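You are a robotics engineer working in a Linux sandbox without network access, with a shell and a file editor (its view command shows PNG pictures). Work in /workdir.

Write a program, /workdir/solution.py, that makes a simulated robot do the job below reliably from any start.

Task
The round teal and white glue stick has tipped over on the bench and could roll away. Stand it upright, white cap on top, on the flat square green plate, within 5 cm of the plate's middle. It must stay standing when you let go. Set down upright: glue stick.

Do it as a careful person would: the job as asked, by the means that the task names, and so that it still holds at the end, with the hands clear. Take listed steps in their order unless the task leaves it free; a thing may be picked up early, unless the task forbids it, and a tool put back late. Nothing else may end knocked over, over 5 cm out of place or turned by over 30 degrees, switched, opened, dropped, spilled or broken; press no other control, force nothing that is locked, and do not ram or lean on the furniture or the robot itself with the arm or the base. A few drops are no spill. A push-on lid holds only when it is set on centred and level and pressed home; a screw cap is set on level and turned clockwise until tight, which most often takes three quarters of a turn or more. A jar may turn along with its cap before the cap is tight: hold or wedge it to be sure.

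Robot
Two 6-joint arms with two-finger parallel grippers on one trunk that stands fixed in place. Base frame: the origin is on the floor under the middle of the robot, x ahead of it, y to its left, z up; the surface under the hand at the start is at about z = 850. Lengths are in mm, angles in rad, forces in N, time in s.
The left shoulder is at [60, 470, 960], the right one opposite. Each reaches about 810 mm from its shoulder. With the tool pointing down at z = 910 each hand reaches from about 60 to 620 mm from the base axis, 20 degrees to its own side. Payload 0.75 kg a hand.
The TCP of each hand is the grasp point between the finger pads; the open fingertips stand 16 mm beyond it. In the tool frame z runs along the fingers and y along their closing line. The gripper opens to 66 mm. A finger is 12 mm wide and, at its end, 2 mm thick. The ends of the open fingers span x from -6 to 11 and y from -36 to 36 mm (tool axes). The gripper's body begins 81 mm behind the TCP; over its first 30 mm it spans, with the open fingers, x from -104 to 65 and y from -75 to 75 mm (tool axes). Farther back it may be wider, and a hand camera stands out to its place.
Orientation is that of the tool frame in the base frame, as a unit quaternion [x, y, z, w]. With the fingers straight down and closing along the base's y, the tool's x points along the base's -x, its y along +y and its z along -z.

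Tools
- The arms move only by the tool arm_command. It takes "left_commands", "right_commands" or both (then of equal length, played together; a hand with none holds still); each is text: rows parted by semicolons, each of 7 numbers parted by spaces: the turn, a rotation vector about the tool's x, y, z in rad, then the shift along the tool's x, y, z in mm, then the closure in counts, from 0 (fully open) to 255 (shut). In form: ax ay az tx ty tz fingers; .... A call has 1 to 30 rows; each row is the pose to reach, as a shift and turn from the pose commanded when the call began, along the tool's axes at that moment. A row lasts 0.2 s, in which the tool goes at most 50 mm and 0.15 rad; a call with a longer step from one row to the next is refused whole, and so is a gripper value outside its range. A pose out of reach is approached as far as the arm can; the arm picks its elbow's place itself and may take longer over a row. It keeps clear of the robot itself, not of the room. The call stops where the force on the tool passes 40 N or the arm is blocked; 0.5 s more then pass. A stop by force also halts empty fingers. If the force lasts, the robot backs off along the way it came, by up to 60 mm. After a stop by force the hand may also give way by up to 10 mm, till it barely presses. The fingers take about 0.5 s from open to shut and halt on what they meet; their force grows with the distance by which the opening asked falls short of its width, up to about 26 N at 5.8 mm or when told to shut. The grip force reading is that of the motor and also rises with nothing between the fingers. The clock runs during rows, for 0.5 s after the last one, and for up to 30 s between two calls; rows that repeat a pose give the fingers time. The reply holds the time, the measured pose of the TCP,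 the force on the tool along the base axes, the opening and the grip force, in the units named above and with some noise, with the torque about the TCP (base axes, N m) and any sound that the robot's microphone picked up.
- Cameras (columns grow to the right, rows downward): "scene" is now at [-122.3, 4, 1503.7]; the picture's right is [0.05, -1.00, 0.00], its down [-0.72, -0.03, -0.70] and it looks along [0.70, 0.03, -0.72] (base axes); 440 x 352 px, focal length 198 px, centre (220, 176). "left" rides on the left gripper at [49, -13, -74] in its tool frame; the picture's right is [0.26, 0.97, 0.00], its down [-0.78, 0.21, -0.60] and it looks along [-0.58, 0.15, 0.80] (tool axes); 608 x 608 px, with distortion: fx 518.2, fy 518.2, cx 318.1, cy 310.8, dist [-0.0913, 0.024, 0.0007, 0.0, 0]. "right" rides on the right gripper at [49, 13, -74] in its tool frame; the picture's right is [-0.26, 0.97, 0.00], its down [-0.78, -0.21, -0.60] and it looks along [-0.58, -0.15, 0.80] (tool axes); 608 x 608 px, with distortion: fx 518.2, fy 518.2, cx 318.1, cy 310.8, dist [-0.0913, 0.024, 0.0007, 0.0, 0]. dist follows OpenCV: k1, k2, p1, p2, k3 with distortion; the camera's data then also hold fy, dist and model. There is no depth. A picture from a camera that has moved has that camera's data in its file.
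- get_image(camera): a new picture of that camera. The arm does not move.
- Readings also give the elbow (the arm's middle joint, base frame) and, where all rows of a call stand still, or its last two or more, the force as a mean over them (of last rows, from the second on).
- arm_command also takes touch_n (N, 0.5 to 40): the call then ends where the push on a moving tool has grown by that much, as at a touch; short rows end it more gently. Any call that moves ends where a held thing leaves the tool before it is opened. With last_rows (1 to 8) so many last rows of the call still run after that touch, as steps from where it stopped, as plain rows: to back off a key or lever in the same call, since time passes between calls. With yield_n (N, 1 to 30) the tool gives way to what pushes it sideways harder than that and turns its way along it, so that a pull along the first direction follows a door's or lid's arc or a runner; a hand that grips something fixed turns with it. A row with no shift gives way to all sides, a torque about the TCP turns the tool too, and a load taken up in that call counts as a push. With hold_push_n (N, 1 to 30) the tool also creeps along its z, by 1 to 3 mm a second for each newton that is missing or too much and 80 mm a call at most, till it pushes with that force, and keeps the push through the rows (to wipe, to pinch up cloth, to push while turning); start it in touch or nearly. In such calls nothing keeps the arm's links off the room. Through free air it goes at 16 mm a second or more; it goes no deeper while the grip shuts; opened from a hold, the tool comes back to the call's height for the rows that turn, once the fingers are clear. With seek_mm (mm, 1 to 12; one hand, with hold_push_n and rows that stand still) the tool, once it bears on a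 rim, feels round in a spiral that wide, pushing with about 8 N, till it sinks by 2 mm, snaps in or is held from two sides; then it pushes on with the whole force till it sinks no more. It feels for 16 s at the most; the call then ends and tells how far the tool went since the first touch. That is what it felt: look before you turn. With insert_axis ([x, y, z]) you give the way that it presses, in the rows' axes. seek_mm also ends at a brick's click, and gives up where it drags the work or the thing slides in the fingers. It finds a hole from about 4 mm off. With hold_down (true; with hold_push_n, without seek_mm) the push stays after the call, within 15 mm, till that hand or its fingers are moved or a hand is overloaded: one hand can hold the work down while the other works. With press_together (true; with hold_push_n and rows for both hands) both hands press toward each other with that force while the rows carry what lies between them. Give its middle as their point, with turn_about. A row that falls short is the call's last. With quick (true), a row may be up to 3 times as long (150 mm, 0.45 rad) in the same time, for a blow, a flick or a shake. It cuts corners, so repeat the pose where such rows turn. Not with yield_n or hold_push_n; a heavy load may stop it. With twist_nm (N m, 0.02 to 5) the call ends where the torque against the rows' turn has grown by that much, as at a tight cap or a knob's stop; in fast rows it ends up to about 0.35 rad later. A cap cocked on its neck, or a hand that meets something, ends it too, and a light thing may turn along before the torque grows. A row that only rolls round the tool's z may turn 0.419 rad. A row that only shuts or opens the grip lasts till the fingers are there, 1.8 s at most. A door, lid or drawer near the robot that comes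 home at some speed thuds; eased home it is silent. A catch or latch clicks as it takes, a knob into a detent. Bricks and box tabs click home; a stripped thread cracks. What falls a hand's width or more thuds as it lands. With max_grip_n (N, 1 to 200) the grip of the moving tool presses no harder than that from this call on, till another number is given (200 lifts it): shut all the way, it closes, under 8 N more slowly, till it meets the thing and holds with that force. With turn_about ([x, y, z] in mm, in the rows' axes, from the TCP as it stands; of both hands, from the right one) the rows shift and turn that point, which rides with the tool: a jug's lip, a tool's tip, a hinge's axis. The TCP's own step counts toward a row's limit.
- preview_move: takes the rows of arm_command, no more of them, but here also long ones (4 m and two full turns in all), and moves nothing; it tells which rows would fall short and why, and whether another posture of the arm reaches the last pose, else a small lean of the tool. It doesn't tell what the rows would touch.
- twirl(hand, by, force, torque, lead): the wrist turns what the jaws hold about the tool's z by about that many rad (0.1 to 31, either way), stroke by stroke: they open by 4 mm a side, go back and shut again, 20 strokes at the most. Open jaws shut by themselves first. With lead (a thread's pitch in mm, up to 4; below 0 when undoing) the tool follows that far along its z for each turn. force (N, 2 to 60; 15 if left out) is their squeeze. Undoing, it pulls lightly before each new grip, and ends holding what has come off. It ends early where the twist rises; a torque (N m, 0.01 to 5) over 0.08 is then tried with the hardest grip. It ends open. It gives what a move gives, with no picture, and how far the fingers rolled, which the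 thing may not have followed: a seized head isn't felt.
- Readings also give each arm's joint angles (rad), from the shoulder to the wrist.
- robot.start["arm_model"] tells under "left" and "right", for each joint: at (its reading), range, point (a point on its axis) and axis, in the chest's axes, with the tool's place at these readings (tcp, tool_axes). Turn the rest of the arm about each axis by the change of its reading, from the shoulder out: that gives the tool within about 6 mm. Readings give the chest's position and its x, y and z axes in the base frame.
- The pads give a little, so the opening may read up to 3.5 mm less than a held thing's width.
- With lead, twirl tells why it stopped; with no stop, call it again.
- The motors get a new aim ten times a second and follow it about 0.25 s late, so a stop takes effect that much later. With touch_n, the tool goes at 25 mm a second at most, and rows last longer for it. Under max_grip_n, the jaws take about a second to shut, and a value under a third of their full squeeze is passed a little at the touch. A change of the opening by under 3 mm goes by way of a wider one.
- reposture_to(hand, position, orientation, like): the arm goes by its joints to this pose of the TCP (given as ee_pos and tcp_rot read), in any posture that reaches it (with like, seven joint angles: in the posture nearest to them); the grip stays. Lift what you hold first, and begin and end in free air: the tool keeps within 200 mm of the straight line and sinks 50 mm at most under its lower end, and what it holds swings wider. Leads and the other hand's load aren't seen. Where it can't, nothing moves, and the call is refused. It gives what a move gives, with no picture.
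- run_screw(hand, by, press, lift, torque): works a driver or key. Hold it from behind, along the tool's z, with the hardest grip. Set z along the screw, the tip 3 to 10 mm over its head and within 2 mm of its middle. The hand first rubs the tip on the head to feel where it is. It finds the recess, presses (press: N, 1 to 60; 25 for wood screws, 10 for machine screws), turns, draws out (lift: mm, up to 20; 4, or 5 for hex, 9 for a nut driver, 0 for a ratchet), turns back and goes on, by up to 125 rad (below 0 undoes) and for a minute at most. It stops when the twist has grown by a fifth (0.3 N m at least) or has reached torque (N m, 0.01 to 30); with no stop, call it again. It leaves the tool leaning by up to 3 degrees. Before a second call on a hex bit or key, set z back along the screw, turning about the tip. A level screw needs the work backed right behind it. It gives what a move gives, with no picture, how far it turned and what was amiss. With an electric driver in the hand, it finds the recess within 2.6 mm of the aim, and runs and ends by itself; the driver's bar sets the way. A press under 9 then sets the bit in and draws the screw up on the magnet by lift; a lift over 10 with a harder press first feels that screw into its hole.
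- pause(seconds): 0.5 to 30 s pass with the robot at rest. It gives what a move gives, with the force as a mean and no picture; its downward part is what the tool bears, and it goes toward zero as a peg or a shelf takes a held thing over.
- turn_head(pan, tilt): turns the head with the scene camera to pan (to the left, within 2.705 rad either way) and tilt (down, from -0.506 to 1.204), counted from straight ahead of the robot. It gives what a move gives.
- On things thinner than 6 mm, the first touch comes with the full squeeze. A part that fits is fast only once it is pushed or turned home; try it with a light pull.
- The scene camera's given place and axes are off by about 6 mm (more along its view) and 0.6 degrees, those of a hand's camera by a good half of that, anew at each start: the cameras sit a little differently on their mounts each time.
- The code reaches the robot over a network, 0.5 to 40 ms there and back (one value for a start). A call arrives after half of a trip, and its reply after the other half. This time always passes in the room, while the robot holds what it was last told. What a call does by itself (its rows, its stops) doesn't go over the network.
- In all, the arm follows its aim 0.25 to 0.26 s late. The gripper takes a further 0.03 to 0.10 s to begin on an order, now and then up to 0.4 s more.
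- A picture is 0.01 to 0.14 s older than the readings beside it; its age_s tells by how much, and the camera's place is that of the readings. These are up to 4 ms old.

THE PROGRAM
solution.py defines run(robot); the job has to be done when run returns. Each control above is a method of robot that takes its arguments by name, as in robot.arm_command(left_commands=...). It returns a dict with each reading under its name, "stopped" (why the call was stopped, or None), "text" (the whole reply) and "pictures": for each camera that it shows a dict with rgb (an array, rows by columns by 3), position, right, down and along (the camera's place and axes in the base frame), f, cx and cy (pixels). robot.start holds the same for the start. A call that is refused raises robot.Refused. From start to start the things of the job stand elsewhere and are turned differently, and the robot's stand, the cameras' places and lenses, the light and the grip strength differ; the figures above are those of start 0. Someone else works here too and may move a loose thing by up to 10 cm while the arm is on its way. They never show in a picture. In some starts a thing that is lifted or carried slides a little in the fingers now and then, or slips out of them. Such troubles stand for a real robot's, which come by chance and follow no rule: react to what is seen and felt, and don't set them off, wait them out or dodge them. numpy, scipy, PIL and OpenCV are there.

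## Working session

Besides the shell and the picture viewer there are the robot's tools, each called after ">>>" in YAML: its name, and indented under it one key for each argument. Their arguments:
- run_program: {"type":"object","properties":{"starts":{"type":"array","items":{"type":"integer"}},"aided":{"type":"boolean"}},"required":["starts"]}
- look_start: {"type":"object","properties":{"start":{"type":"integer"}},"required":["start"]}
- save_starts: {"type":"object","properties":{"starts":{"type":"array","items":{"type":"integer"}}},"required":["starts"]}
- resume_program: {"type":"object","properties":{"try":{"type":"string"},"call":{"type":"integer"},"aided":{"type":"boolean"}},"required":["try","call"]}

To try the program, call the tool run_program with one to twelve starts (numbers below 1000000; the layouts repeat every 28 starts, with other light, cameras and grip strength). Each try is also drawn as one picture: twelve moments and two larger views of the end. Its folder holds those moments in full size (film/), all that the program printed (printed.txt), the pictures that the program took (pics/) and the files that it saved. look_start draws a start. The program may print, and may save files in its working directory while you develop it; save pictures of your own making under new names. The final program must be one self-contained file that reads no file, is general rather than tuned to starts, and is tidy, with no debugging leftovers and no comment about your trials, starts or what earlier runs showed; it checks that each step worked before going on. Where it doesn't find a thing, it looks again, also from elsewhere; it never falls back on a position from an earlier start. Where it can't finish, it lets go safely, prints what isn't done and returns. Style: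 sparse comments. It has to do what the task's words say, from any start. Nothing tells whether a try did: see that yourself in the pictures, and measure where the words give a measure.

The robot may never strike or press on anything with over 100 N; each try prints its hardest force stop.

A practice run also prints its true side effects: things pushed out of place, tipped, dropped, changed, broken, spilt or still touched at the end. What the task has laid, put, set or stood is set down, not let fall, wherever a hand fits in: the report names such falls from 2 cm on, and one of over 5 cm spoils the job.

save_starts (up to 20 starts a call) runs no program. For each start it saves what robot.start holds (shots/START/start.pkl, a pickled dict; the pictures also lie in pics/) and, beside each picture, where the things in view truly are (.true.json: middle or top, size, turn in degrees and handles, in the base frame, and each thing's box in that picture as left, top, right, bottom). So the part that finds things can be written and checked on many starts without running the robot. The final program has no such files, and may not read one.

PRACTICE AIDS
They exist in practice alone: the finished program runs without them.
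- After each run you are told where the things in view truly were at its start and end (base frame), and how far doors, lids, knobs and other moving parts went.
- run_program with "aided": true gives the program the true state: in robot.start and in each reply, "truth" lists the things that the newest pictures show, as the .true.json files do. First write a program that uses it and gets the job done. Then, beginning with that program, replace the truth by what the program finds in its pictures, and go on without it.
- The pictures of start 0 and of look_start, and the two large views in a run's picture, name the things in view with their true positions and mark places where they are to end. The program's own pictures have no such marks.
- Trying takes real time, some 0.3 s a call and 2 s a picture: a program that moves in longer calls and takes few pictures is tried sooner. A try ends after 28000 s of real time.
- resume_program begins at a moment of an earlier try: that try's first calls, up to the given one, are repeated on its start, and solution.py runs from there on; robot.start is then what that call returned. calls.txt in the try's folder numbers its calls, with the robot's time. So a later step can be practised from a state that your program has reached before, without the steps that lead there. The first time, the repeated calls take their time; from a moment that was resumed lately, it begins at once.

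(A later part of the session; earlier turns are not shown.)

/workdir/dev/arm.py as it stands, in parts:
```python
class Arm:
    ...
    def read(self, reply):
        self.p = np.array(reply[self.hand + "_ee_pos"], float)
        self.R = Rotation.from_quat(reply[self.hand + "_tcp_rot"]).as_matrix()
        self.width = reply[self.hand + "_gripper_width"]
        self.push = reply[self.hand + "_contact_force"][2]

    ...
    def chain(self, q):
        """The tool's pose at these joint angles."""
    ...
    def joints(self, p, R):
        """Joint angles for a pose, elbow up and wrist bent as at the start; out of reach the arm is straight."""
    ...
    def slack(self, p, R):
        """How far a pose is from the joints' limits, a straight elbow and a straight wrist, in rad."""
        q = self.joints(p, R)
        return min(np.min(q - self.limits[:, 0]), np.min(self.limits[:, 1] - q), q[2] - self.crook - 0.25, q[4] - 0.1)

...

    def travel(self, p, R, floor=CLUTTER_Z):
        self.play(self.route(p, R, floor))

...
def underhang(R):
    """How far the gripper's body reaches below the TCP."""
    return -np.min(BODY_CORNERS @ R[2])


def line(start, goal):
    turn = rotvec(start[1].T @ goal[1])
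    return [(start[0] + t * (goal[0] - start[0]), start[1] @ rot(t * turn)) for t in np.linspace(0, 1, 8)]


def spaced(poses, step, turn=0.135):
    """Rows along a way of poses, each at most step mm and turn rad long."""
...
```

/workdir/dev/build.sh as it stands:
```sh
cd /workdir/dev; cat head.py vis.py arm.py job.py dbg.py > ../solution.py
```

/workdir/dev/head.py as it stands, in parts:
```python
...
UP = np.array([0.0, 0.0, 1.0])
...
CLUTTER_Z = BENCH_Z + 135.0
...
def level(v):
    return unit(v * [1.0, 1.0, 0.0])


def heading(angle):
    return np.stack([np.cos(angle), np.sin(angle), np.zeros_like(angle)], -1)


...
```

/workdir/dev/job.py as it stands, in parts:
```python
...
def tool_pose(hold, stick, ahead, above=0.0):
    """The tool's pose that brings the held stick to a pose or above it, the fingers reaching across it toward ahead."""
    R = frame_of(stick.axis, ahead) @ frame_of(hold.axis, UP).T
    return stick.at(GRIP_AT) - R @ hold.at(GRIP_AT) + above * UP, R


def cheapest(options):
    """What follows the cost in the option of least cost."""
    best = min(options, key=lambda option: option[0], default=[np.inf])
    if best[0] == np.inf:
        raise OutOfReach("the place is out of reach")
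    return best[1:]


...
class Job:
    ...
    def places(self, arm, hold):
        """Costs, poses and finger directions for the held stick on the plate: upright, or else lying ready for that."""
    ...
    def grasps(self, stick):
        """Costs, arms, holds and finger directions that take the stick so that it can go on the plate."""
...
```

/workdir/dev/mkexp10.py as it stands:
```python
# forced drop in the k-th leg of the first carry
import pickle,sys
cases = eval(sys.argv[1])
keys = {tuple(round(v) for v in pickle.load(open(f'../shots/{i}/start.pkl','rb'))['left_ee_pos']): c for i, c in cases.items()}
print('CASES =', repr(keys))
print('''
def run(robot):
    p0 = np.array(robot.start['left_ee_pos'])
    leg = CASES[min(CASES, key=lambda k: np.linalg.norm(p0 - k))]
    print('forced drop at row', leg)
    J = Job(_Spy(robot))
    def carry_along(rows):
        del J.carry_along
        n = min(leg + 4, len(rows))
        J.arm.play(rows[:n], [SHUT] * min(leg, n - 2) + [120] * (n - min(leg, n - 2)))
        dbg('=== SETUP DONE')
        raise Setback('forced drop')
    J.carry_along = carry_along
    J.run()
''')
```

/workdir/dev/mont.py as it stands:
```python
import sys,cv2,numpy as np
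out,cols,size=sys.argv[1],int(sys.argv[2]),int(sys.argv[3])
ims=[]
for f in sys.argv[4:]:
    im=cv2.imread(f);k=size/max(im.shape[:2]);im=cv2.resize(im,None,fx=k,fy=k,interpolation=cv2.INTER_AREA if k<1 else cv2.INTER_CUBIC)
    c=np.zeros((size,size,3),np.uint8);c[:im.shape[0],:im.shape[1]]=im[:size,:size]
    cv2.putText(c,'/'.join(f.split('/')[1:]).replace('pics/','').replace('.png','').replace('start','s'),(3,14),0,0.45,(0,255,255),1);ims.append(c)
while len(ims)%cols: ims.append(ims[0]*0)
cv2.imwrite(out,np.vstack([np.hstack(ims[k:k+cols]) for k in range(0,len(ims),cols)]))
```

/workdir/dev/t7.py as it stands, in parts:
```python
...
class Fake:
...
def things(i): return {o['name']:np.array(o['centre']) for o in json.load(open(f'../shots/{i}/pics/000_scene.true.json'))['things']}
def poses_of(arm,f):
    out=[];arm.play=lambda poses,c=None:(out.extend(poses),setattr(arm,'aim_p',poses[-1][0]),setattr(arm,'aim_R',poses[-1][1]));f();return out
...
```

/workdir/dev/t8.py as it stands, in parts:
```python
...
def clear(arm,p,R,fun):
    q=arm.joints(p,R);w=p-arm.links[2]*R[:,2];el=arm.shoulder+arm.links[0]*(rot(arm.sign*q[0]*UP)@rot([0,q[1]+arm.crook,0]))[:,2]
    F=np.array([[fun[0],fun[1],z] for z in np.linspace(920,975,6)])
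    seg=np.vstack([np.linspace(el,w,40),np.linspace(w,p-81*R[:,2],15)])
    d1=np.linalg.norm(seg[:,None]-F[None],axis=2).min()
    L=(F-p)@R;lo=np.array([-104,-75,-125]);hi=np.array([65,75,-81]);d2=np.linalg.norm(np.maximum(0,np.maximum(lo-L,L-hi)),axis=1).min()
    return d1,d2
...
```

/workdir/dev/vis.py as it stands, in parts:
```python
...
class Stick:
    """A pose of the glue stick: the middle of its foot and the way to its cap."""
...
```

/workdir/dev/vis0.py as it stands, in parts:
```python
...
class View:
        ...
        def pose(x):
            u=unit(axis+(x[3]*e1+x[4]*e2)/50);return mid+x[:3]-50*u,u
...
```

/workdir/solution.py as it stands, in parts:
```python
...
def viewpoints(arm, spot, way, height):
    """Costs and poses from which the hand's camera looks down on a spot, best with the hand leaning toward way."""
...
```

```bash
cd /workdir/dev && cat T.py; cat t7.py | head -60; cat t8.py | head -80; cd ../runs; grep -l "left the tool" */log.txt */printed.txt 2>/dev/null; grep -h "left the tool" */log.txt | cut -c1-120
```

```text
import json,pickle,glob,time,sys,os
exec(open('/workdir/dev/head.py').read());exec(open('/workdir/dev/vis.py').read())
np.set_printoptions(precision=2,suppress=True,linewidth=170)
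def load(f):
    p=json.load(open(f.replace('.png','.json')));p['rgb']=cv2.imread(f)[...,::-1];return p
def toolpose(v,hand='left'):
    k=1 if hand=='left' else -1
    C=np.array([[0.2556*k,0.9668,0],[-0.7765,0.2053*k,-0.5957],[-0.5759,0.1523*k,0.8032]])
    U,_,V=np.linalg.svd(C);R=v.axes.T@(U@V);return v.pos-R@[49,-13*k,-74],R
def draw(v,st):
    im=v.rgb[...,::-1].astype(np.uint8).copy()
    if st is not None:
        F=StickFinder(v,teal_blobs(v)[0]);t=F.outline_table(st)
        for a in F.outline(st,t): cv2.circle(im,(int(a[0]*16),int(a[1]*16)),20,(0,0,255),-1,cv2.LINE_AA,4)
    return im
def intool(st,p,R):
    f,u=R.T@(st.foot-p),R.T@st.axis;s=-f[0]/u[0];q=f+s*u
    return 'y %.1f z %.1f s %.1f tilt %.1f yaw %.1f sc %.2f'%(q[1],q[2],s,np.degrees(np.arctan2(-u[2],-u[0])),np.degrees(u[1]),st.score)
from T import *
exec(open('arm.py').read());exec(open('job.py').read())
dbg=dbg_move=dbg_seen=lambda *a:None
class Fake:
    Refused=KeyError
    def __init__(s,i): s.start=pickle.load(open(f'../shots/{i}/start.pkl','rb'))
def things(i): return {o['name']:np.array(o['centre']) for o in json.load(open(f'../shots/{i}/pics/000_scene.true.json'))['things']}
def poses_of(arm,f):
    out=[];arm.play=lambda poses,c=None:(out.extend(poses),setattr(arm,'aim_p',poses[-1][0]),setattr(arm,'aim_R',poses[-1][1]));f();return out
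if __name__=='__main__':
  for i in range(0,28,2):
    J=Job(Fake(i));T=things(i);J.plate=T['smooth build plate']+[0,0,1];ax=heading(np.radians(123.));st=Stick(T['glue stick']-46.5*ax,ax)
    t=time.time();a,p,R=cheapest(o for arm in J.arms for o in viewpoints(arm,st.middle,ax,175));t1=time.time()-t
    arm,hold,ahead=cheapest(J.grasps(st));t2=time.time()-t
    pl=cheapest(J.places(arm,hold));arm.aim_p,arm.aim_R=tool_pose(hold,st,ahead,50)
    ps=poses_of(arm,lambda:arm.travel(*tool_pose(hold,*pl,60)))
    print(i,a.hand,(p-st.middle).round(),R[:,2],'|',arm.hand,hold.axis,'short',round(apart(pl[0].foot,J.plate)),len(ps),'zmax',round(max(p[2] for p,R in ps)),'minslack %.2f'%min(arm.slack(*x) for x in ps),'%.1f %.1f'%(t1,t2))
  print(arm.links,[round(p[2]) for p,R in ps],[round(hold.carried(p,R).foot[2]) for p,R in ps])
from t7 import *
def clear(arm,p,R,fun):
    q=arm.joints(p,R);w=p-arm.links[2]*R[:,2];el=arm.shoulder+arm.links[0]*(rot(arm.sign*q[0]*UP)@rot([0,q[1]+arm.crook,0]))[:,2]
    F=np.array([[fun[0],fun[1],z] for z in np.linspace(920,975,6)])
    seg=np.vstack([np.linspace(el,w,40),np.linspace(w,p-81*R[:,2],15)])
    d1=np.linalg.norm(seg[:,None]-F[None],axis=2).min()
    L=(F-p)@R;lo=np.array([-104,-75,-125]);hi=np.array([65,75,-81]);d2=np.linalg.norm(np.maximum(0,np.maximum(lo-L,L-hi)),axis=1).min()
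    return d1,d2
for i in range(0):
    J=Job(Fake(i));T=things(i)
    J.plate=T['smooth build plate']+[0,0,1];ax=heading(np.radians(123.));st=Stick(T['glue stick']-46.5*ax,ax);fun=T['funnel']
    arm,hold,ahead=cheapest(J.grasps(st));pl=cheapest(J.places(arm,hold));arm.aim_p,arm.aim_R=tool_pose(hold,st,ahead,0)
    ps=poses_of(arm,lambda:arm.travel(*tool_pose(hold,*pl,0)));c1=np.min([clear(arm,p-10*UP,R,fun) for p,R in ps],0)
    p,R=ps[-1];c2=clear(arm,p-65*R[:,2]-24*UP,R,fun)
    print(i,c1.round(),np.round(c2),'short',round(apart(pl[0].foot,J.plate)),'swing %.0f'%np.degrees(np.cross(level(J.plate-arm.shoulder),pl[1])[2]),end=' | ' if i%2==0 else '\n')
J=Job(Fake(0));J.plate=np.array([430.,-150,852])
for y in (150,0,-150):
    line=f'{y:5d} '
    for x in (480,540,600,660):
        for h in range(0,360,30):
            ax=heading(np.radians(float(h)));st=Stick(np.array([x,y,862.5])-49*ax,ax)
            try:
                arm,hold,ahead=cheapest(J.grasps(st));pl=cheapest(J.places(arm,hold));c=arm.hand[0]
                line+=c.upper() if not pl[0].standing else c
            except Setback: line+='.'
        line+='  '
    print(line)
010_start101/log.txt
017_start101/log.txt
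031_start4/log.txt
003_start0/printed.txt
010_start101/printed.txt
031_start4/printed.txt
   t 32.3 l [507.7 -59.3 987.2] err [38.8 57.3 20.9] [-7.4 14.  15.2] F [ 13.  -20.2  -1.4] w 0.1 q [ 0.99  0.74  0.99 -
SETBACK the left arm was stopped (stopped in row 24 (left hand): the held thing left the tool; the commanded pose is now
   t 28.8 l [521.7 220.9 987.9] err [  0.5   1.2 -22.3] [1.9 2.  0. ] F [-8.1  3.8 -3. ] w 5.4 q [0.4  0.39 1.32 0.27 1.
the left arm was stopped (stopped in row 3 (left hand): the held thing left the tool; the commanded pose is now the meas
   t 37.3 l [479.2 278.8 998.1] err [  0.2   0.4 -11.9] [-1.   2.4  2.4] F [ 7.  -3.2  6.3] w 0.0 q [0.32 0.18 1.59 0.29
```

```bash
cd /workdir/runs && for s in 5 8 9 11 12 14; do echo == $s; grep -B1 "SETUP DONE" 032_start$s/log.txt | head -1 | cut -c1-170; grep -E "SEEN top|GRASP" 032_start$s/log.txt | sed -n '2,100p' | cut -c1-110 | uniq | head -6; done; python ../dev/mont.py /tmp/m.png 3 440 $(ls 032_start5/pics/*scene.png | tail -1) $(ls 032_start8/pics/*scene.png | tail -1) $(ls 032_start9/pics/*scene.png | tail -1) $(ls 032_start5/pics/*left.png | tail -1) $(ls 032_start8/pics/*left.png | tail -1) $(ls 032_start9/pics/*right.png | tail -1)
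```

```text
== 5
   t 36.7 l [ 490.4   10.2 1022.2] err [-1.   3.4  2.9] [-0.4  0.9  0.5] F [-13.3  15.4  -3. ] w 35.5 q [ 0.83  0.5   1.15 -0.07  0.76  1.46]  ['heard: thud']
GRASP left [-0.9  0.  -0.4] [ 0.  0. -1.]
SEEN top [639.4 101.2 869. ] [0.03 1.   0.01] y -48.0 z 227.6 s -58.7 lean 35.2 sc 0.94 true []
SEEN top [639.1 101.1 869.1] [0.03 1.   0.01] y -48.7 z 226.3 s -58.0 lean 35.0 sc 0.93 true []
SEEN top [639.2 100.6 868.6] [0.03 1.   0.01] y -49.0 z 228.7 s -55.9 lean 35.1 sc 0.95 true []
SEEN top [639.1 101.2 869.1] [0.03 1.   0.02] y -48.0 z 227.0 s -56.3 lean 35.4 sc 0.93 true []
SEEN top [639.3 101.  868.5] [0.03 1.   0.02] y -49.0 z 226.2 s -55.9 lean 35.2 sc 0.95 true []
== 8
   t 34.2 l [ 533.9    7.1 1000. ] err [  0.8   4.1 -10. ] [1.5 0.7 0.6] F [-14.7  15.7  -2.8] w 35.1 q [ 0.82  0.62  1.05 -0.23  0.69  1.22]  ['heard: thud, thud']
GRASP left [-0.9  0.  -0.4] [ 0.  0. -1.]
SEEN top [640.1  79.6 857.5] [ 0.97 -0.26  0.  ] y -143.6 z 255.0 s 222.4 lean -124.6 sc 0.99 true []
SEEN top [640.   77.8 857.2] [ 0.97 -0.26  0.  ] y -133.9 z 251.4 s 213.0 lean -124.3 sc 0.98 true []
SEEN top [639.8  79.3 857.6] [ 0.97 -0.26  0.01] y -126.5 z 247.9 s 205.0 lean -124.7 sc 0.98 true []
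SEEN top [640.6  81.6 858.9] [ 0.96 -0.27  0.  ] y -141.0 z 252.9 s 220.9 lean -125.0 sc 0.98 true []
SEEN top [640.2  80.3 857.8] [ 0.97 -0.26  0.  ] y -144.4 z 254.5 s 222.6 lean -124.8 sc 0.99 true []
== 9
   t 33.4 l [ 498.4    0.4 1019.8] err [-0.9  3.4  2.4] [-0.2  0.3  0.7] F [-8.3 12.1  1.5] w 35.1 q [ 0.96  0.51  1.29 -0.91  0.59  1.48]  ['heard: thud']
GRASP left [-0.9  0.  -0.4] [ 0.  0. -1.]
SEEN top [630.6 -35.7 853.3] [ 0.97 -0.24 -0.  ] y 1226.2 z 457.7 s 1297.6 lean -106.0 sc 0.97 true []
SEEN top [630.7 -35.4 853.1] [ 0.97 -0.24  0.  ] y 1256.6 z 461.5 s 1329.5 lean -106.1 sc 0.98 true []
SEEN top [630.8 -35.8 853.1] [ 0.97 -0.24  0.  ] y 1256.6 z 460.8 s 1327.9 lean -106.1 sc 0.98 true []
SEEN top [631.1 -35.2 853.8] [ 0.97 -0.24 -0.  ] y 1317.0 z 478.9 s 1389.7 lean -105.4 sc 0.97 true []
SEEN top [631.2 -35.6 853.4] [ 0.97 -0.24  0.  ] y 1253.6 z 456.3 s 1322.8 lean -106.0 sc 0.97 true []
== 11
   t 40.5 l [ 406.   -76.7 1017.3] err [-0.   5.   0.6] [0.1 0.2 0.7] F [-7.2 17.4  0.2] w 35.5 q [ 1.14  0.51  1.35 -1.11  0.51  1.47]  ['heard: thud']
GRASP left [-0.9  0.  -0.4] [ 0.  0. -1.]
SEEN top [499.  -79.3 867.5] [ 0.31 -0.95 -0.06] y -58.6 z 184.0 s -48.5 lean 21.1 sc 0.97 true []
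GRASP right [-0.9  0.  -0.4] [ 0.  0. -1.]
== 12
   t 39.7 l [ 348.5 -150.7  973.7] err [1.8 0.6 7.7] [-0.3 -0.1  0.5] F [ 0.1 -2.1  4.8] w 35.4 q [ 1.26  0.68  1.24 -1.36  0.46  1.53]  ['heard: thud, thud']
GRASP left [-0.9  0.  -0.4] [ 0.  0. -1.]
SEEN top [ 354.7 -142.3  876.4] [-0.4  -0.92 -0.01] y -23.5 z 179.8 s -17.5 lean 24.3 sc 0.94 true []
GRASP right [-0.9  0.  -0.4] [ 0.  0. -1.]
== 14
   t 39.6 l [ 386.3 -146.7  974.4] err [3.6 0.2 9.3] [-0.5 -0.4  0.5] F [ 0.6 -2.6  5.9] w 34.5 q [ 1.21  0.73  1.16 -1.3   0.46  1.48]  ['heard: thud']
GRASP left [-0.9  0.  -0.4] [ 0.  0. -1.]
SEEN top [ 311.1 -196.5  864.3] [-0.78 -0.62  0.  ] y -47.3 z 201.2 s -56.7 lean 25.9 sc 0.98 true []
GRASP right [-0.9  0.  -0.4] [ 0.  0. -1.]
```

View /tmp/m.png

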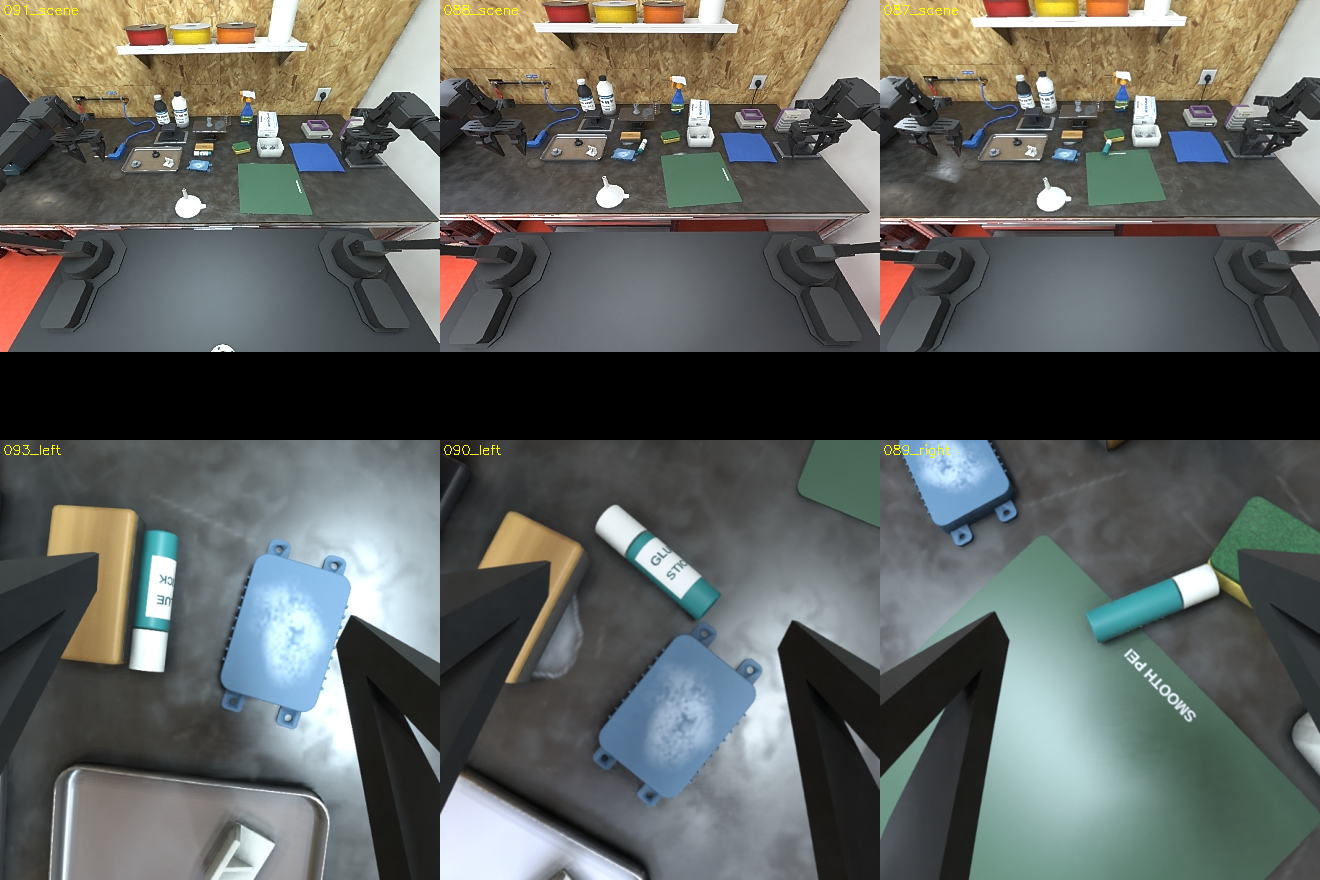

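```bash
cd /workdir/dev && cat > t11.py <<'E'
from t7 import *
from multiprocessing import Pool
def cell(a):
    x,y=a
    J=Job(Fake(0));J.plate=np.array([430.,-150,852]);line=''
    for h in range(0,360,30):
        ax=heading(np.radians(float(h)));st=Stick(np.array([x,y,862.5])-49*ax,ax)
        try:
            arm,hold,ahead=cheapest(J.grasps(st));pl=cheapest(J.places(arm,hold));c=arm.hand[0]
            line+=c.upper() if not pl[0].standing else c
        except Setback: line+='.'
    return line
xs=(300,360,420,480,540,600,660);ys=(400,300,200,100,0,-100,-200)
with Pool() as P: r=P.map(cell,[(x,y) for y in ys for x in xs])
print('     ','  '.join('%-12d'%x for x in xs))
for k,y in enumerate(ys): print('%5d'%y,'  '.join(r[k*len(xs):(k+1)*len(xs)]))
J=Job(Fake(0));print(J.arms[0].links,J.arms[0].limits.T)
E
nproc; time python t11.py
```

```text
2
      300           360           420           480           540           600           660         
  400 llllllllllll  llllllllllll  llllllllllll  llllllllllll  llllllllllll  LLLlllllllLL  LLLlllllllLL
  300 llllllllllll  lllllLllllll  llllllllllll  llllllllllll  LllllllllllL  LLLllllllLLL  LLLllllllLLL
  200 llllllllllll  llllllllllll  llllllllllll  llllllllllll  LLlllllllLLL  LLlllllllLLL  LL..llll..LL
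  100 llllLlllllll  llllllllllll  llllllllllLL  LLllllllLLLL  LLllllllLLLL  L..llll..LL.  ............
    0 rlllrllllrrr  RlllRllrRrrr  RRlllllrrrrL  RRRllllrrrLL  .RR.ll.rr.LL  ............  ............
 -100 rrrlrlrrRrrr  rrrrrrrrrrrr  rRRrrrrrrrrr  RRRRRrrrrrrR  RRRRRrrrrrrR  R.RR..rrrr..  ............
 -200 rrrrrrrrrrrr  rrrrrrrrrrrr  rrrrrrrrrrrr  rrrrrrrRrrrr  RRRRrrrRrrrR  RRRRrrrrrrrR  RRR..rrrr..R
[305.82 299.99 199.71] [[-3.05 -1.82  0.03 -3.05 -1.83 -3.05]
 [ 3.05  1.22  3.11  3.05  2.2   3.05]]
real	2m51.354s
user	4m46.662s
sys	0m0.107s
```

```bash
cd /workdir/dev && cat > t12.py <<'E'
from t7 import *
exec(open('t8.py').read().split('for i in range(0)')[0].replace('from t7 import *',''))
def route(self,p,R,k,floor=CLUTTER_Z):
    def raised(p, R):
        p = np.array([p[0], p[1], max(p[2], floor + max(underhang(R), 25))])
        for _ in range(15):
            q = self.joints(p, R)
            if q[2] > self.crook + 0.3 and q[4] < self.limits[4, 1] - 0.06:
                break
            p -= 8 * level(p - self.shoulder)
        return p, R
    start = self.aim_p, self.aim_R
    a,b=raised(*start),raised(p,R)
    first, last = self.joints(*a), self.joints(*b)
    crossing=[]
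    for t in np.linspace(0,1,40)[1:-1]:
        pp,RR=self.chain(first+t*(last-first));chord=a[0]+t*(b[0]-a[0])
        crossing.append(raised(pp+k*(chord-pp)*[1,1,0],RR))
    return spaced(line(start, a) + crossing + line(b, (p, R)), 35.0)
for i in range(0,28,3):
    J=Job(Fake(i));T=things(i)
    J.plate=T['smooth build plate']+[0,0,1];ax=heading(np.radians(123.));st=Stick(T['glue stick']-46.5*ax,ax);fun=T['funnel']
    arm,hold,ahead=cheapest(J.grasps(st));pl=cheapest(J.places(arm,hold));arm.aim_p,arm.aim_R=tool_pose(hold,st,ahead,30)
    print(i,T['glue stick'][:2],J.plate[:2])
    for k in (0,1,2):
        ps=route(arm,*tool_pose(hold,*pl,60),k);Q=np.array([arm.joints(*x) for x in ps])
        P=np.array([p for p,R in ps]);
        print('   k',k,len(ps),'x@y=100,0: %.0f %.0f'%tuple(np.interp([-100,0],-P[4:,1],P[4:,0])),'slack %.2f'%min(arm.slack(*x) for x in ps),'q5min %.2f'%Q[:,4].min(),'dq',abs(np.diff(Q,axis=0)).max(0),'clear',np.min([clear(arm,p-10*UP,R,fun) for p,R in ps],0).round())
E
python t12.py
```

```text
0 [474. 320.] [ 435. -125.]
   k 0 27 x@y=100,0: 535 508 slack 0.35 q5min 0.45 dq [0.04 0.04 0.07 0.15 0.1  0.17] clear [172.  98.]
   k 1 27 x@y=100,0: 450 442 slack 0.35 q5min 0.45 dq [0.08 0.04 0.07 0.15 0.1  0.17] clear [142.  71.]
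   k 2 27 x@y=100,0: 378 358 slack 0.35 q5min 0.45 dq [0.12 0.05 0.07 0.15 0.1  0.17] clear [120.  60.]
3 [524. 320.] [486. -91.]
   k 0 26 x@y=100,0: 568 536 slack 0.36 q5min 0.46 dq [0.04 0.04 0.08 0.15 0.1  0.17] clear [172.  98.]
   k 1 26 x@y=100,0: 499 490 slack 0.36 q5min 0.46 dq [0.07 0.04 0.08 0.15 0.1  0.17] clear [140.  70.]
   k 2 26 x@y=100,0: 437 424 slack 0.36 q5min 0.46 dq [0.1  0.05 0.08 0.15 0.1  0.17] clear [122.  59.]
6 [445. 250.] [ 363. -157.]
   k 0 27 x@y=100,0: 484 463 slack 0.35 q5min 0.45 dq [0.04 0.05 0.08 0.16 0.11 0.18] clear [138.  66.]
   k 1 27 x@y=100,0: 410 390 slack 0.35 q5min 0.45 dq [0.07 0.05 0.08 0.16 0.11 0.18] clear [115.  53.]
   k 2 27 x@y=100,0: 356 313 slack 0.35 q5min 0.45 dq [0.11 0.05 0.08 0.16 0.11 0.18] clear [104.  66.]
9 [474. 270.] [462. -92.]
   k 0 26 x@y=100,0: 531 507 slack 0.34 q5min 0.44 dq [0.04 0.04 0.08 0.17 0.1  0.18] clear [151.  83.]
   k 1 26 x@y=100,0: 464 461 slack 0.34 q5min 0.44 dq [0.07 0.04 0.08 0.17 0.1  0.18] clear [140.  68.]
   k 2 26 x@y=100,0: 411 396 slack 0.34 q5min 0.44 dq [0.1  0.04 0.08 0.17 0.1  0.18] clear [121.  55.]
12 [424. 270.] [ 350. -153.]
   k 0 27 x@y=100,0: 473 450 slack 0.34 q5min 0.44 dq [0.04 0.05 0.08 0.17 0.11 0.19] clear [172.  94.]
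   k 1 27 x@y=100,0: 390 372 slack 0.34 q5min 0.44 dq [0.08 0.05 0.08 0.17 0.11 0.19] clear [131.  61.]
   k 2 27 x@y=100,0: 327 287 slack 0.34 q5min 0.44 dq [0.12 0.05 0.08 0.17 0.11 0.19] clear [110.  60.]
15 [424. 270.] [ 332. -128.]
   k 0 27 x@y=100,0: 460 427 slack 0.33 q5min 0.43 dq [0.04 0.05 0.08 0.19 0.11 0.21] clear [168.  78.]
   k 1 27 x@y=100,0: 380 357 slack 0.33 q5min 0.43 dq [0.08 0.05 0.08 0.19 0.11 0.21] clear [125.  57.]
   k 2 27 x@y=100,0: 323 276 slack 0.33 q5min 0.43 dq [0.12 0.05 0.08 0.19 0.11 0.21] clear [110.  66.]
18 [474. 220.] [ 434. -168.]
   k 0 27 x@y=100,0: 519 514 slack 0.30 q5min 0.52 dq [0.03 0.04 0.08 0.12 0.1  0.14] clear [144.  90.]
   k 1 27 x@y=100,0: 457 447 slack 0.31 q5min 0.52 dq [0.05 0.06 0.08 0.12 0.1  0.14] clear [133.  61.]
   k 2 27 x@y=100,0: 409 378 slack 0.31 q5min 0.52 dq [0.08 0.07 0.11 0.12 0.1  0.15] clear [107.  49.]
21 [424. 270.] [ 336. -146.]
   k 0 27 x@y=100,0: 466 438 slack 0.34 q5min 0.44 dq [0.04 0.05 0.08 0.18 0.11 0.2 ] clear [172.  88.]
   k 1 27 x@y=100,0: 383 362 slack 0.34 q5min 0.44 dq [0.08 0.05 0.08 0.18 0.11 0.2 ] clear [127.  58.]
   k 2 27 x@y=100,0: 323 278 slack 0.34 q5min 0.44 dq [0.12 0.05 0.08 0.18 0.11 0.2 ] clear [109.  64.]
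24 [474. 270.] [ 399. -109.]
   k 0 27 x@y=100,0: 504 471 slack 0.34 q5min 0.44 dq [0.04 0.04 0.08 0.18 0.1  0.19] clear [163.  74.]
   k 1 27 x@y=100,0: 436 416 slack 0.34 q5min 0.44 dq [0.07 0.04 0.08 0.18 0.1  0.19] clear [127.  58.]
   k 2 27 x@y=100,0: 385 347 slack 0.34 q5min 0.44 dq [0.1  0.04 0.08 0.18 0.1  0.19] clear [113.  62.]
27 [524. 320.] [ 435. -101.]
   k 0 26 x@y=100,0: 544 504 slack 0.34 q5min 0.44 dq [0.05 0.04 0.08 0.17 0.1  0.19] clear [167.  88.]
   k 1 26 x@y=100,0: 473 452 slack 0.34 q5min 0.44 dq [0.08 0.04 0.08 0.17 0.1  0.19] clear [131.  63.]
   k 2 26 x@y=100,0: 413 382 slack 0.34 q5min 0.44 dq [0.11 0.04 0.08 0.17 0.1  0.19] clear [117.  67.]
```

```bash
cd /workdir/dev && python - <<'E'
a=open('arm.py').read()
old=a[a.index('    def route('):a.index('    def travel(')]
new='''    def raised(self, p, R, floor):
        """The pose with all of the hand over the height floor, drawn in as far as the arm needs for that."""
        p = np.array([p[0], p[1], max(p[2], floor + max(underhang(R), 25))])
        for _ in range(15):
            q = self.joints(p, R)
            if q[2] > self.crook + 0.3 and q[4] < self.limits[4, 1] - 0.06:
                break
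            p -= 8 * level(p - self.shoulder)
        return p, R

    def route(self, p, R, floor=CLUTTER_Z):
        """Rows that rise over the height floor, cross there, straight if the joints allow, and come down on the pose."""
        start = self.aim_p, self.aim_R
        first, last = self.raised(*start, floor), self.raised(p, R, floor)
        arc = [self.chain(q) for q in np.linspace(self.joints(*first), self.joints(*last), 40)[1:-1]]
        chord = np.linspace(first[0], last[0], 40)[1:-1]
        crossing = [self.raised(place, turn, floor) for place, (_, turn) in zip(chord, arc)]
        if min(self.slack(*pose) for pose in crossing) < 0.05:
            crossing = [self.raised(*pose, floor) for pose in arc]
        return spaced(line(start, first) + crossing + line(last, (p, R)), 35.0)

'''
a=a.replace(old,new)
open('arm.py','w').write(a)
E
cat > t13.py <<'E'
from t7 import *
exec(open('t8.py').read().split('for i in range(0)')[0].replace('from t7 import *',''))
def rep(tag,arm,ps,fun):
    Q=np.array([arm.joints(*x) for x in ps]);P=np.array([p for p,R in ps])
    return '%s n%d sl %.2f dq %.2f z %.0f cl %s'%(tag,len(ps),min(arm.slack(*x) for x in ps),abs(np.diff(Q,axis=0)).max(),P[:,2].max(),np.min([clear(arm,p-10*UP,R,fun) for p,R in ps],0).round())
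for i in range(0,28,2):
    J=Job(Fake(i));T=things(i)
    J.plate=T['smooth build plate']+[0,0,1];ax=heading(np.radians(123.));st=Stick(T['glue stick']-46.5*ax,ax);fun=T['funnel']
    arm,hold,ahead=cheapest(J.grasps(st));pl=cheapest(J.places(arm,hold));out=[]
    out.append(rep('park',arm,poses_of(arm,arm.park),fun))
    a,p,R=cheapest(o for arm in J.arms for o in viewpoints(arm,st.middle,ax,175));out.append(rep('look',arm,poses_of(arm,lambda:arm.travel(p,R)),fun))
    arm.aim_p,arm.aim_R=tool_pose(hold,st,ahead,30)
    out.append(rep('carry',arm,poses_of(arm,lambda:arm.travel(*tool_pose(hold,*pl,60))),fun))
    p,R=tool_pose(hold,*pl);arm.aim_p,arm.aim_R=p-65*R[:,2],R
    out.append(rep('home',arm,poses_of(arm,arm.park),fun))
    print(i,' | '.join(out))
E
python t13.py; sh build.sh && python mkexp10.py "{5:11, 8:14, 9:17, 15:9, 16:12, 17:15, 18:13, 19:19}" >> ../solution.py
```

```text
0 park n10 sl 0.40 dq 0.13 z 1120 cl [215. 206.] | look n17 sl 0.54 dq 0.14 z 1096 cl [212. 156.] | carry n27 sl 0.35 dq 0.17 z 1013 cl [142.  71.] | home n20 sl 0.37 dq 0.19 z 1100 cl [164. 123.]
2 park n12 sl 0.43 dq 0.13 z 1100 cl [194. 189.] | look n17 sl 0.53 dq 0.17 z 1096 cl [212. 156.] | carry n28 sl 0.18 dq 0.14 z 1017 cl [128.  56.] | home n22 sl 0.16 dq 0.27 z 1100 cl [152.  89.]
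4 park n9 sl 0.50 dq 0.12 z 1100 cl [192. 189.] | look n17 sl 0.55 dq 0.16 z 1096 cl [212. 156.] | carry n26 sl 0.34 dq 0.19 z 1015 cl [135.  64.] | home n19 sl 0.38 dq 0.20 z 1100 cl [149.  85.]
6 park n11 sl 0.48 dq 0.12 z 1100 cl [197. 189.] | look n17 sl 0.55 dq 0.16 z 1096 cl [185. 138.] | carry n27 sl 0.35 dq 0.18 z 1015 cl [115.  53.] | home n21 sl 0.37 dq 0.19 z 1100 cl [164. 126.]
8 park n8 sl 0.51 dq 0.12 z 1100 cl [343. 285.] | look n17 sl 0.55 dq 0.16 z 1096 cl [212. 156.] | carry n28 sl 0.25 dq 0.14 z 1016 cl [138.  66.] | home n21 sl 0.15 dq 0.28 z 1100 cl [157. 100.]
10 park n11 sl 0.47 dq 0.13 z 1100 cl [196. 189.] | look n17 sl 0.53 dq 0.17 z 1096 cl [212. 156.] | carry n27 sl 0.38 dq 0.15 z 1015 cl [134.  61.] | home n20 sl 0.37 dq 0.19 z 1100 cl [144.  78.]
12 park n11 sl 0.37 dq 0.12 z 1124 cl [216. 210.] | look n17 sl 0.55 dq 0.16 z 1096 cl [212. 156.] | carry n27 sl 0.34 dq 0.19 z 1015 cl [131.  61.] | home n20 sl 0.38 dq 0.20 z 1100 cl [154. 104.]
14 park n9 sl 0.49 dq 0.13 z 1100 cl [194. 190.] | look n17 sl 0.55 dq 0.16 z 1096 cl [212. 156.] | carry n27 sl 0.35 dq 0.17 z 1015 cl [138.  67.] | home n20 sl 0.37 dq 0.19 z 1100 cl [155.  98.]
16 park n12 sl 0.35 dq 0.14 z 1117 cl [212. 208.] | look n17 sl 0.47 dq 0.17 z 1096 cl [212. 156.] | carry n27 sl 0.35 dq 0.18 z 1016 cl [123.  53.] | home n21 sl 0.37 dq 0.19 z 1100 cl [147.  87.]
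18 park n12 sl 0.44 dq 0.12 z 1100 cl [194. 189.] | look n17 sl 0.53 dq 0.17 z 1096 cl [212. 156.] | carry n27 sl 0.31 dq 0.14 z 1015 cl [133.  61.] | home n21 sl 0.38 dq 0.17 z 1100 cl [149.  87.]
20 park n8 sl 0.51 dq 0.12 z 1100 cl [347. 285.] | look n17 sl 0.55 dq 0.16 z 1096 cl [212. 156.] | carry n27 sl 0.38 dq 0.15 z 1014 cl [127.  58.] | home n21 sl 0.37 dq 0.18 z 1100 cl [170. 130.]
22 park n7 sl 0.51 dq 0.12 z 1100 cl [204. 190.] | look n17 sl 0.54 dq 0.14 z 1096 cl [212. 156.] | carry n27 sl 0.33 dq 0.20 z 1014 cl [141.  71.] | home n19 sl 0.39 dq 0.20 z 1100 cl [160. 107.]
24 park n9 sl 0.40 dq 0.12 z 1127 cl [226. 217.] | look n17 sl 0.55 dq 0.16 z 1096 cl [212. 156.] | carry n27 sl 0.34 dq 0.19 z 1015 cl [127.  58.] | home n19 sl 0.38 dq 0.20 z 1100 cl [155. 100.]
26 park n8 sl 0.51 dq 0.12 z 1100 cl [343. 285.] | look n17 sl 0.55 dq 0.16 z 1096 cl [212. 156.] | carry n27 sl 0.38 dq 0.16 z 1014 cl [128.  59.] | home n21 sl 0.37 dq 0.18 z 1100 cl [164. 127.]
```

>>> run_program:
  starts: [5,8,9,15,16,17,18,19]

```text
start 5: the program ran to its end; ended at 152 s after 81 calls; force stops 0; side effects: glue was dropped, not set down; picture: runs/033_start5/film.png
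truly, at the start (base frame, mm): glue stick middle [424.0, 220.0, 863.0], turned 33.0 degrees; smooth build plate middle [391.0, -240.0, 851.0], turned -2.0 degrees; funnel middle [277.0, 138.0, 912.0], turned -89.0 degrees; glue stick cap middle [404.0, 251.0, 863.0], turned 33.0 degrees; cured resin cover middle [530.0, 120.0, 858.0], turned -101.0 degrees; resin bracket middle [545.0, 290.0, 870.0], turned -114.0 degrees
truly, at the end (base frame, mm): glue stick middle [627.0, -59.0, 863.0], turned 158.0 degrees; smooth build plate middle [391.0, -240.0, 851.0], turned -2.0 degrees; resin gear middle [545.0, 470.0, 867.0], turned -90.0 degrees; steel drip tray middle [585.0, 380.0, 860.0], turned -90.0 degrees; microfibre cloth middle [602.0, -532.0, 853.0], its own corners [[482.0, -409.0, 853.0], [477.0, -643.0, 854.0], [714.0, -650.0, 853.0], [719.0, -416.0, 853.0]], 100% lying open; resin bracket middle [545.0, 290.0, 870.0], turned -114.0 degrees; resin knob middle [625.0, 380.0, 871.0], turned -78.0 degrees; funnel middle [277.0, 138.0, 912.0], turned -89.0 degrees; blow gun middle [670.0, 655.0, 863.0], turned -90.0 degrees; scrap tub middle [650.0, -280.0, 880.0], turned -90.0 degrees; worn build platform middle [570.0, -780.0, 895.0], turned -90.0 degrees; support scrap middle [675.0, -307.0, 865.0], turned -45.0 degrees
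truly, parts that move: top drawer unit drawer slides from 0 (shut) to 375 (open) mm: 0 at the start, 0 to 0 on the way, 0 at the end
forced drop at row 11
Setback: forced drop
Setback: the place is out of reach
Setback: the place is out of reach
Setback: the place is out of reach
Setback: the place is out of reach
Setback: the place is out of reach
Setback: the place is out of reach
Setback: the place is out of reach
Not done: the glue stick was not seen standing in the middle of the green plate.

start 8: the program ran to its end; ended at 164 s after 146 calls; force stops 0; side effects: none; picture: runs/033_start8/film.png
truly, at the start (base frame, mm): glue stick middle [474.0, 270.0, 863.0], turned 33.0 degrees; smooth build plate middle [439.0, -184.0, 851.0], turned 5.0 degrees; funnel middle [327.0, 188.0, 912.0], turned -89.0 degrees; resin gear middle [595.0, 520.0, 867.0], turned -90.0 degrees; blow gun trigger middle [701.0, 684.0, 862.0], turned to -0.0 degrees (shut 0.0, open 12.0); blow gun middle [720.0, 705.0, 863.0], turned -90.0 degrees
truly, at the end (base frame, mm): glue stick middle [451.0, -171.0, 898.0], turned 142.0 degrees; smooth build plate middle [439.0, -184.0, 851.0], turned 5.0 degrees; funnel middle [327.0, 188.0, 912.0], turned -89.0 degrees; resin gear middle [595.0, 520.0, 867.0], turned -90.0 degrees; glue stick cap middle [451.0, -171.0, 936.0], turned 146.0 degrees; resin bracket middle [595.0, 340.0, 870.0], turned -114.0 degrees; steel drip tray middle [635.0, 430.0, 860.0], turned -90.0 degrees; microfibre cloth middle [652.0, -482.0, 853.0], its own corners [[532.0, -359.0, 853.0], [527.0, -593.0, 854.0], [764.0, -600.0, 853.0], [769.0, -366.0, 853.0]], 100% lying open; resin knob middle [675.0, 430.0, 871.0],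 turned -78.0 degrees; worn build platform middle [620.0, -730.0, 895.0], turned -90.0 degrees
truly, parts that move: blow gun trigger turns from 0 (shut) to 12 (open) degrees: -0 at the start, -0 to -0 on the way, -0 at the end; top drawer unit drawer slides from 0 (shut) to 375 (open) mm: 0 at the start, 0 to 0 on the way, 0 at the end; second drawer unit drawer slides from 0 (shut) to 375 (open) mm: 0 at the start, 0 to 0 on the way, 0 at the end
forced drop at row 14
Setback: forced drop
Done: the glue stick stands in the middle of the green plate.

start 9: the program ran to its end; ended at 173 s after 145 calls; force stops 0; side effects: none; picture: runs/033_start9/film.png
truly, at the start (base frame, mm): glue stick middle [474.0, 270.0, 863.0], turned 33.0 degrees; smooth build plate middle [462.0, -92.0, 851.0], turned 95.0 degrees; funnel middle [327.0, 188.0, 912.0], turned -89.0 degrees; glue stick cap middle [454.0, 301.0, 863.0], turned 33.0 degrees; cured resin cover middle [580.0, 170.0, 858.0], turned -101.0 degrees; resin bracket middle [595.0, 340.0, 870.0], turned -114.0 degrees
truly, at the end (base frame, mm): glue stick middle [453.0, -101.0, 898.0], turned -55.0 degrees; smooth build plate middle [462.0, -92.0, 851.0], turned 95.0 degrees; funnel middle [327.0, 188.0, 912.0], turned -89.0 degrees; resin gear middle [595.0, 520.0, 867.0], turned -90.0 degrees; resin bracket middle [595.0, 340.0, 870.0], turned -114.0 degrees; steel drip tray middle [635.0, 430.0, 860.0], turned -90.0 degrees; microfibre cloth middle [652.0, -482.0, 853.0], its own corners [[532.0, -359.0, 853.0], [527.0, -593.0, 854.0], [764.0, -600.0, 853.0], [769.0, -366.0, 853.0]], 100% lying open; glue stick cap middle [453.0, -101.0, 935.0], turned -55.0 degrees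; resin knob middle [675.0, 430.0, 871.0], turned -78.0 degrees; worn build platform middle [620.0, -730.0, 895.0], turned -90.0 degrees
truly, parts that move: top drawer unit drawer slides from 0 (shut) to 375 (open) mm: 0 at the start, 0 to 0 on the way, 0 at the end; second drawer unit drawer slides from 0 (shut) to 375 (open) mm: 0 at the start, 0 to 0 on the way, 0 at the end
forced drop at row 17
Setback: forced drop
Done: the glue stick stands in the middle of the green plate.

start 15: the program ran to its end; ended at 107 s after 90 calls; force stops 0; side effects: none; picture: runs/033_start15/film.png
truly, at the start (base frame, mm): glue stick middle [424.0, 270.0, 863.0], turned 33.0 degrees; smooth build plate middle [332.0, -128.0, 851.0], turned 95.0 degrees; funnel middle [277.0, 188.0, 912.0], turned -89.0 degrees; glue stick cap middle [404.0, 301.0, 863.0], turned 33.0 degrees; cured resin cover middle [530.0, 170.0, 858.0], turned -101.0 degrees; resin bracket middle [545.0, 340.0, 870.0], turned -114.0 degrees; sanding block middle [670.0, 150.0, 865.0], turned -90.0 degrees; steel drip tray middle [585.0, 430.0, 860.0], turned -90.0 degrees
truly, at the end (base frame, mm): glue stick middle [346.0, -126.0, 898.0], turned 101.0 degrees; smooth build plate middle [332.0, -128.0, 851.0], turned 95.0 degrees; resin gear middle [545.0, 520.0, 867.0], turned -90.0 degrees; funnel middle [277.0, 188.0, 912.0], turned -89.0 degrees; resin bracket middle [545.0, 340.0, 870.0], turned -114.0 degrees; steel drip tray middle [585.0, 430.0, 860.0], turned -90.0 degrees; microfibre cloth middle [602.0, -482.0, 853.0], its own corners [[482.0, -359.0, 853.0], [477.0, -593.0, 854.0], [714.0, -600.0, 853.0], [719.0, -366.0, 853.0]], 100% lying open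; resin knob middle [625.0, 430.0, 871.0], turned -78.0 degrees; glue stick cap middle [346.0, -126.0, 935.0], turned 101.0 degrees; worn build platform middle [570.0, -730.0, 895.0], turned -90.0 degrees; cured resin cover middle [530.0, 170.0, 858.0], turned -101.0 degrees; blow gun middle [670.0, 705.0, 863.0], turned -90.0 degrees
truly, parts that move: blow gun trigger turns from 0 (shut) to 12 (open) degrees: -0 at the start, -0 to -0 on the way, -0 at the end; top drawer unit drawer slides from 0 (shut) to 375 (open) mm: 0 at the start, 0 to 0 on the way, 0 at the end
forced drop at row 9
Setback: forced drop
Done: the glue stick stands in the middle of the green plate.

start 16: the program ran to its end; ended at 147 s after 123 calls; force stops 0; side effects: none; picture: runs/033_start16/film.png
truly, at the start (base frame, mm): glue stick middle [424.0, 220.0, 863.0], turned 33.0 degrees; smooth build plate middle [342.0, -169.0, 851.0], turned -102.0 degrees; funnel middle [277.0, 138.0, 912.0], turned -89.0 degrees; glue stick cap middle [404.0, 251.0, 863.0], turned 33.0 degrees; cured resin cover middle [530.0, 120.0, 858.0], turned -101.0 degrees; resin bracket middle [545.0, 290.0, 870.0], turned -114.0 degrees
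truly, at the end (base frame, mm): glue stick middle [342.0, -160.0, 898.0], turned 34.0 degrees; smooth build plate middle [342.0, -169.0, 851.0], turned -102.0 degrees; resin gear middle [545.0, 470.0, 867.0], turned -90.0 degrees; glue stick cap middle [342.0, -160.0, 935.0], turned 34.0 degrees; steel drip tray middle [585.0, 380.0, 860.0], turned -90.0 degrees; microfibre cloth middle [602.0, -532.0, 853.0], its own corners [[482.0, -409.0, 853.0], [477.0, -643.0, 854.0], [714.0, -650.0, 853.0], [719.0, -416.0, 853.0]], 100% lying open; resin bracket middle [545.0, 290.0, 870.0], turned -114.0 degrees; resin knob middle [625.0, 380.0, 871.0], turned -78.0 degrees; funnel middle [277.0, 138.0, 912.0], turned -89.0 degrees; blow gun middle [670.0, 655.0, 863.0], turned -90.0 degrees; blow gun trigger middle [651.0, 634.0, 862.0], turned to -0.0 degrees (shut 0.0, open 12.0); scrap tub middle [650.0, -280.0, 880.0], turned -90.0 degrees; worn build platform middle [570.0, -780.0, 895.0], turned -90.0 degrees
truly, parts that move: blow gun trigger turns from 0 (shut) to 12 (open) degrees: -0 at the start, -0 to -0 on the way, -0 at the end; top drawer unit drawer slides from 0 (shut) to 375 (open) mm: 0 at the start, 0 to 0 on the way, 0 at the end
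forced drop at row 12
Setback: forced drop
Setback: the glue stick is not between the fingers
Setback: the glue stick is not between the fingers
Done: the glue stick stands in the middle of the green plate.

start 17: the program ran to its end; ended at 122 s after 84 calls; force stops 0; side effects: glue was dropped, not set down; picture: runs/033_start17/film.png
truly, at the start (base frame, mm): glue stick middle [524.0, 220.0, 863.0], turned 33.0 degrees; smooth build plate middle [470.0, -126.0, 851.0], turned -88.0 degrees; funnel middle [377.0, 138.0, 912.0], turned -89.0 degrees; glue stick cap middle [504.0, 251.0, 863.0], turned 33.0 degrees; cured resin cover middle [630.0, 120.0, 858.0], turned -101.0 degrees
truly, at the end (base frame, mm): glue stick middle [626.0, -10.0, 864.0], turned -102.0 degrees; smooth build plate middle [470.0, -126.0, 851.0], turned -88.0 degrees; funnel middle [377.0, 138.0, 912.0], turned -89.0 degrees; resin gear middle [645.0, 470.0, 867.0], turned -90.0 degrees; resin bracket middle [645.0, 290.0, 870.0], turned -114.0 degrees; steel drip tray middle [685.0, 380.0, 860.0], turned -90.0 degrees; microfibre cloth middle [702.0, -532.0, 853.0], its own corners [[582.0, -409.0, 853.0], [577.0, -643.0, 854.0], [814.0, -650.0, 853.0], [819.0, -416.0, 853.0]], 100% lying open
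truly, parts that move: top drawer unit drawer slides from 0 (shut) to 375 (open) mm: 0 at the start, 0 to 0 on the way, 0 at the end; second drawer unit drawer slides from 0 (shut) to 375 (open) mm: 0 at the start, 0 to 0 on the way, 0 at the end
forced drop at row 15
Setback: forced drop
Setback: the place is out of reach
Setback: the place is out of reach
Setback: the place is out of reach
Setback: the place is out of reach
Setback: the place is out of reach
Setback: the place is out of reach
Setback: the place is out of reach
Not done: the glue stick was not seen standing in the middle of the green plate.

start 18: the program ran to its end; ended at 157 s after 82 calls; force stops 5, the hardest at 40 N; side effects: glue was dropped, not set down; picture: runs/033_start18/film.png
truly, at the start (base frame, mm): glue stick middle [474.0, 220.0, 863.0], turned 33.0 degrees; smooth build plate middle [434.0, -168.0, 851.0], turned -71.0 degrees; funnel middle [327.0, 138.0, 912.0], turned -89.0 degrees; glue stick cap middle [454.0, 251.0, 863.0], turned 33.0 degrees; cured resin cover middle [580.0, 120.0, 858.0], turned -101.0 degrees; resin bracket middle [595.0, 290.0, 870.0], turned -114.0 degrees
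truly, at the end (base frame, mm): glue stick middle [672.0, -76.0, 863.0], turned -50.0 degrees; smooth build plate middle [434.0, -168.0, 851.0], turned -71.0 degrees; resin gear middle [595.0, 470.0, 867.0], turned -90.0 degrees; funnel middle [327.0, 138.0, 912.0], turned -89.0 degrees; steel drip tray middle [635.0, 380.0, 860.0], turned -90.0 degrees; resin bracket middle [595.0, 290.0, 870.0], turned -114.0 degrees; microfibre cloth middle [652.0, -532.0, 853.0], its own corners [[532.0, -409.0, 853.0], [527.0, -643.0, 854.0], [764.0, -650.0, 853.0], [769.0, -416.0, 853.0]], 100% lying open; resin knob middle [675.0, 380.0, 871.0], turned -78.0 degrees
truly, parts that move: top drawer unit drawer slides from 0 (shut) to 375 (open) mm: 0 at the start, 0 to 0 on the way, 0 at the end; second drawer unit drawer slides from 0 (shut) to 375 (open) mm: 0 at the start, 0 to 0 on the way, 0 at the end
forced drop at row 13
Setback: forced drop
Setback: the place is out of reach
Setback: the place is out of reach
Setback: the place is out of reach
Setback: the place is out of reach
Setback: the place is out of reach
Setback: the place is out of reach
Setback: the place is out of reach
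Not done: the glue stick was not seen standing in the middle of the green plate.

start 19: the program ran to its end; ended at 107 s after 93 calls; force stops 0; side effects: none; picture: runs/033_start19/film.png
truly, at the start (base frame, mm): glue stick middle [524.0, 220.0, 863.0], turned 33.0 degrees; smooth build plate middle [459.0, -193.0, 851.0], turned 160.0 degrees; funnel middle [377.0, 138.0, 912.0], turned -89.0 degrees; resin gear middle [645.0, 470.0, 867.0], turned -90.0 degrees
truly, at the end (base frame, mm): glue stick middle [448.0, -187.0, 898.0], turned -62.0 degrees; smooth build plate middle [459.0, -193.0, 851.0], turned 160.0 degrees; glue stick cap middle [448.0, -187.0, 935.0], turned -62.0 degrees; funnel middle [377.0, 138.0, 912.0], turned -89.0 degrees; resin gear middle [645.0, 470.0, 867.0], turned -90.0 degrees; resin bracket middle [645.0, 290.0, 870.0], turned -114.0 degrees; steel drip tray middle [685.0, 380.0, 860.0], turned -90.0 degrees; microfibre cloth middle [702.0, -532.0, 853.0], its own corners [[582.0, -409.0, 853.0], [577.0, -643.0, 854.0], [814.0, -650.0, 853.0], [819.0, -416.0, 853.0]], 100% lying open
truly, parts that move: top drawer unit drawer slides from 0 (shut) to 375 (open) mm: 0 at the start, 0 to 0 on the way, 0 at the end; second drawer unit drawer slides from 0 (shut) to 375 (open) mm: 0 at the start, 0 to 0 on the way, 0 at the end
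forced drop at row 19
Setback: forced drop
Done: the glue stick stands in the middle of the green plate.
```

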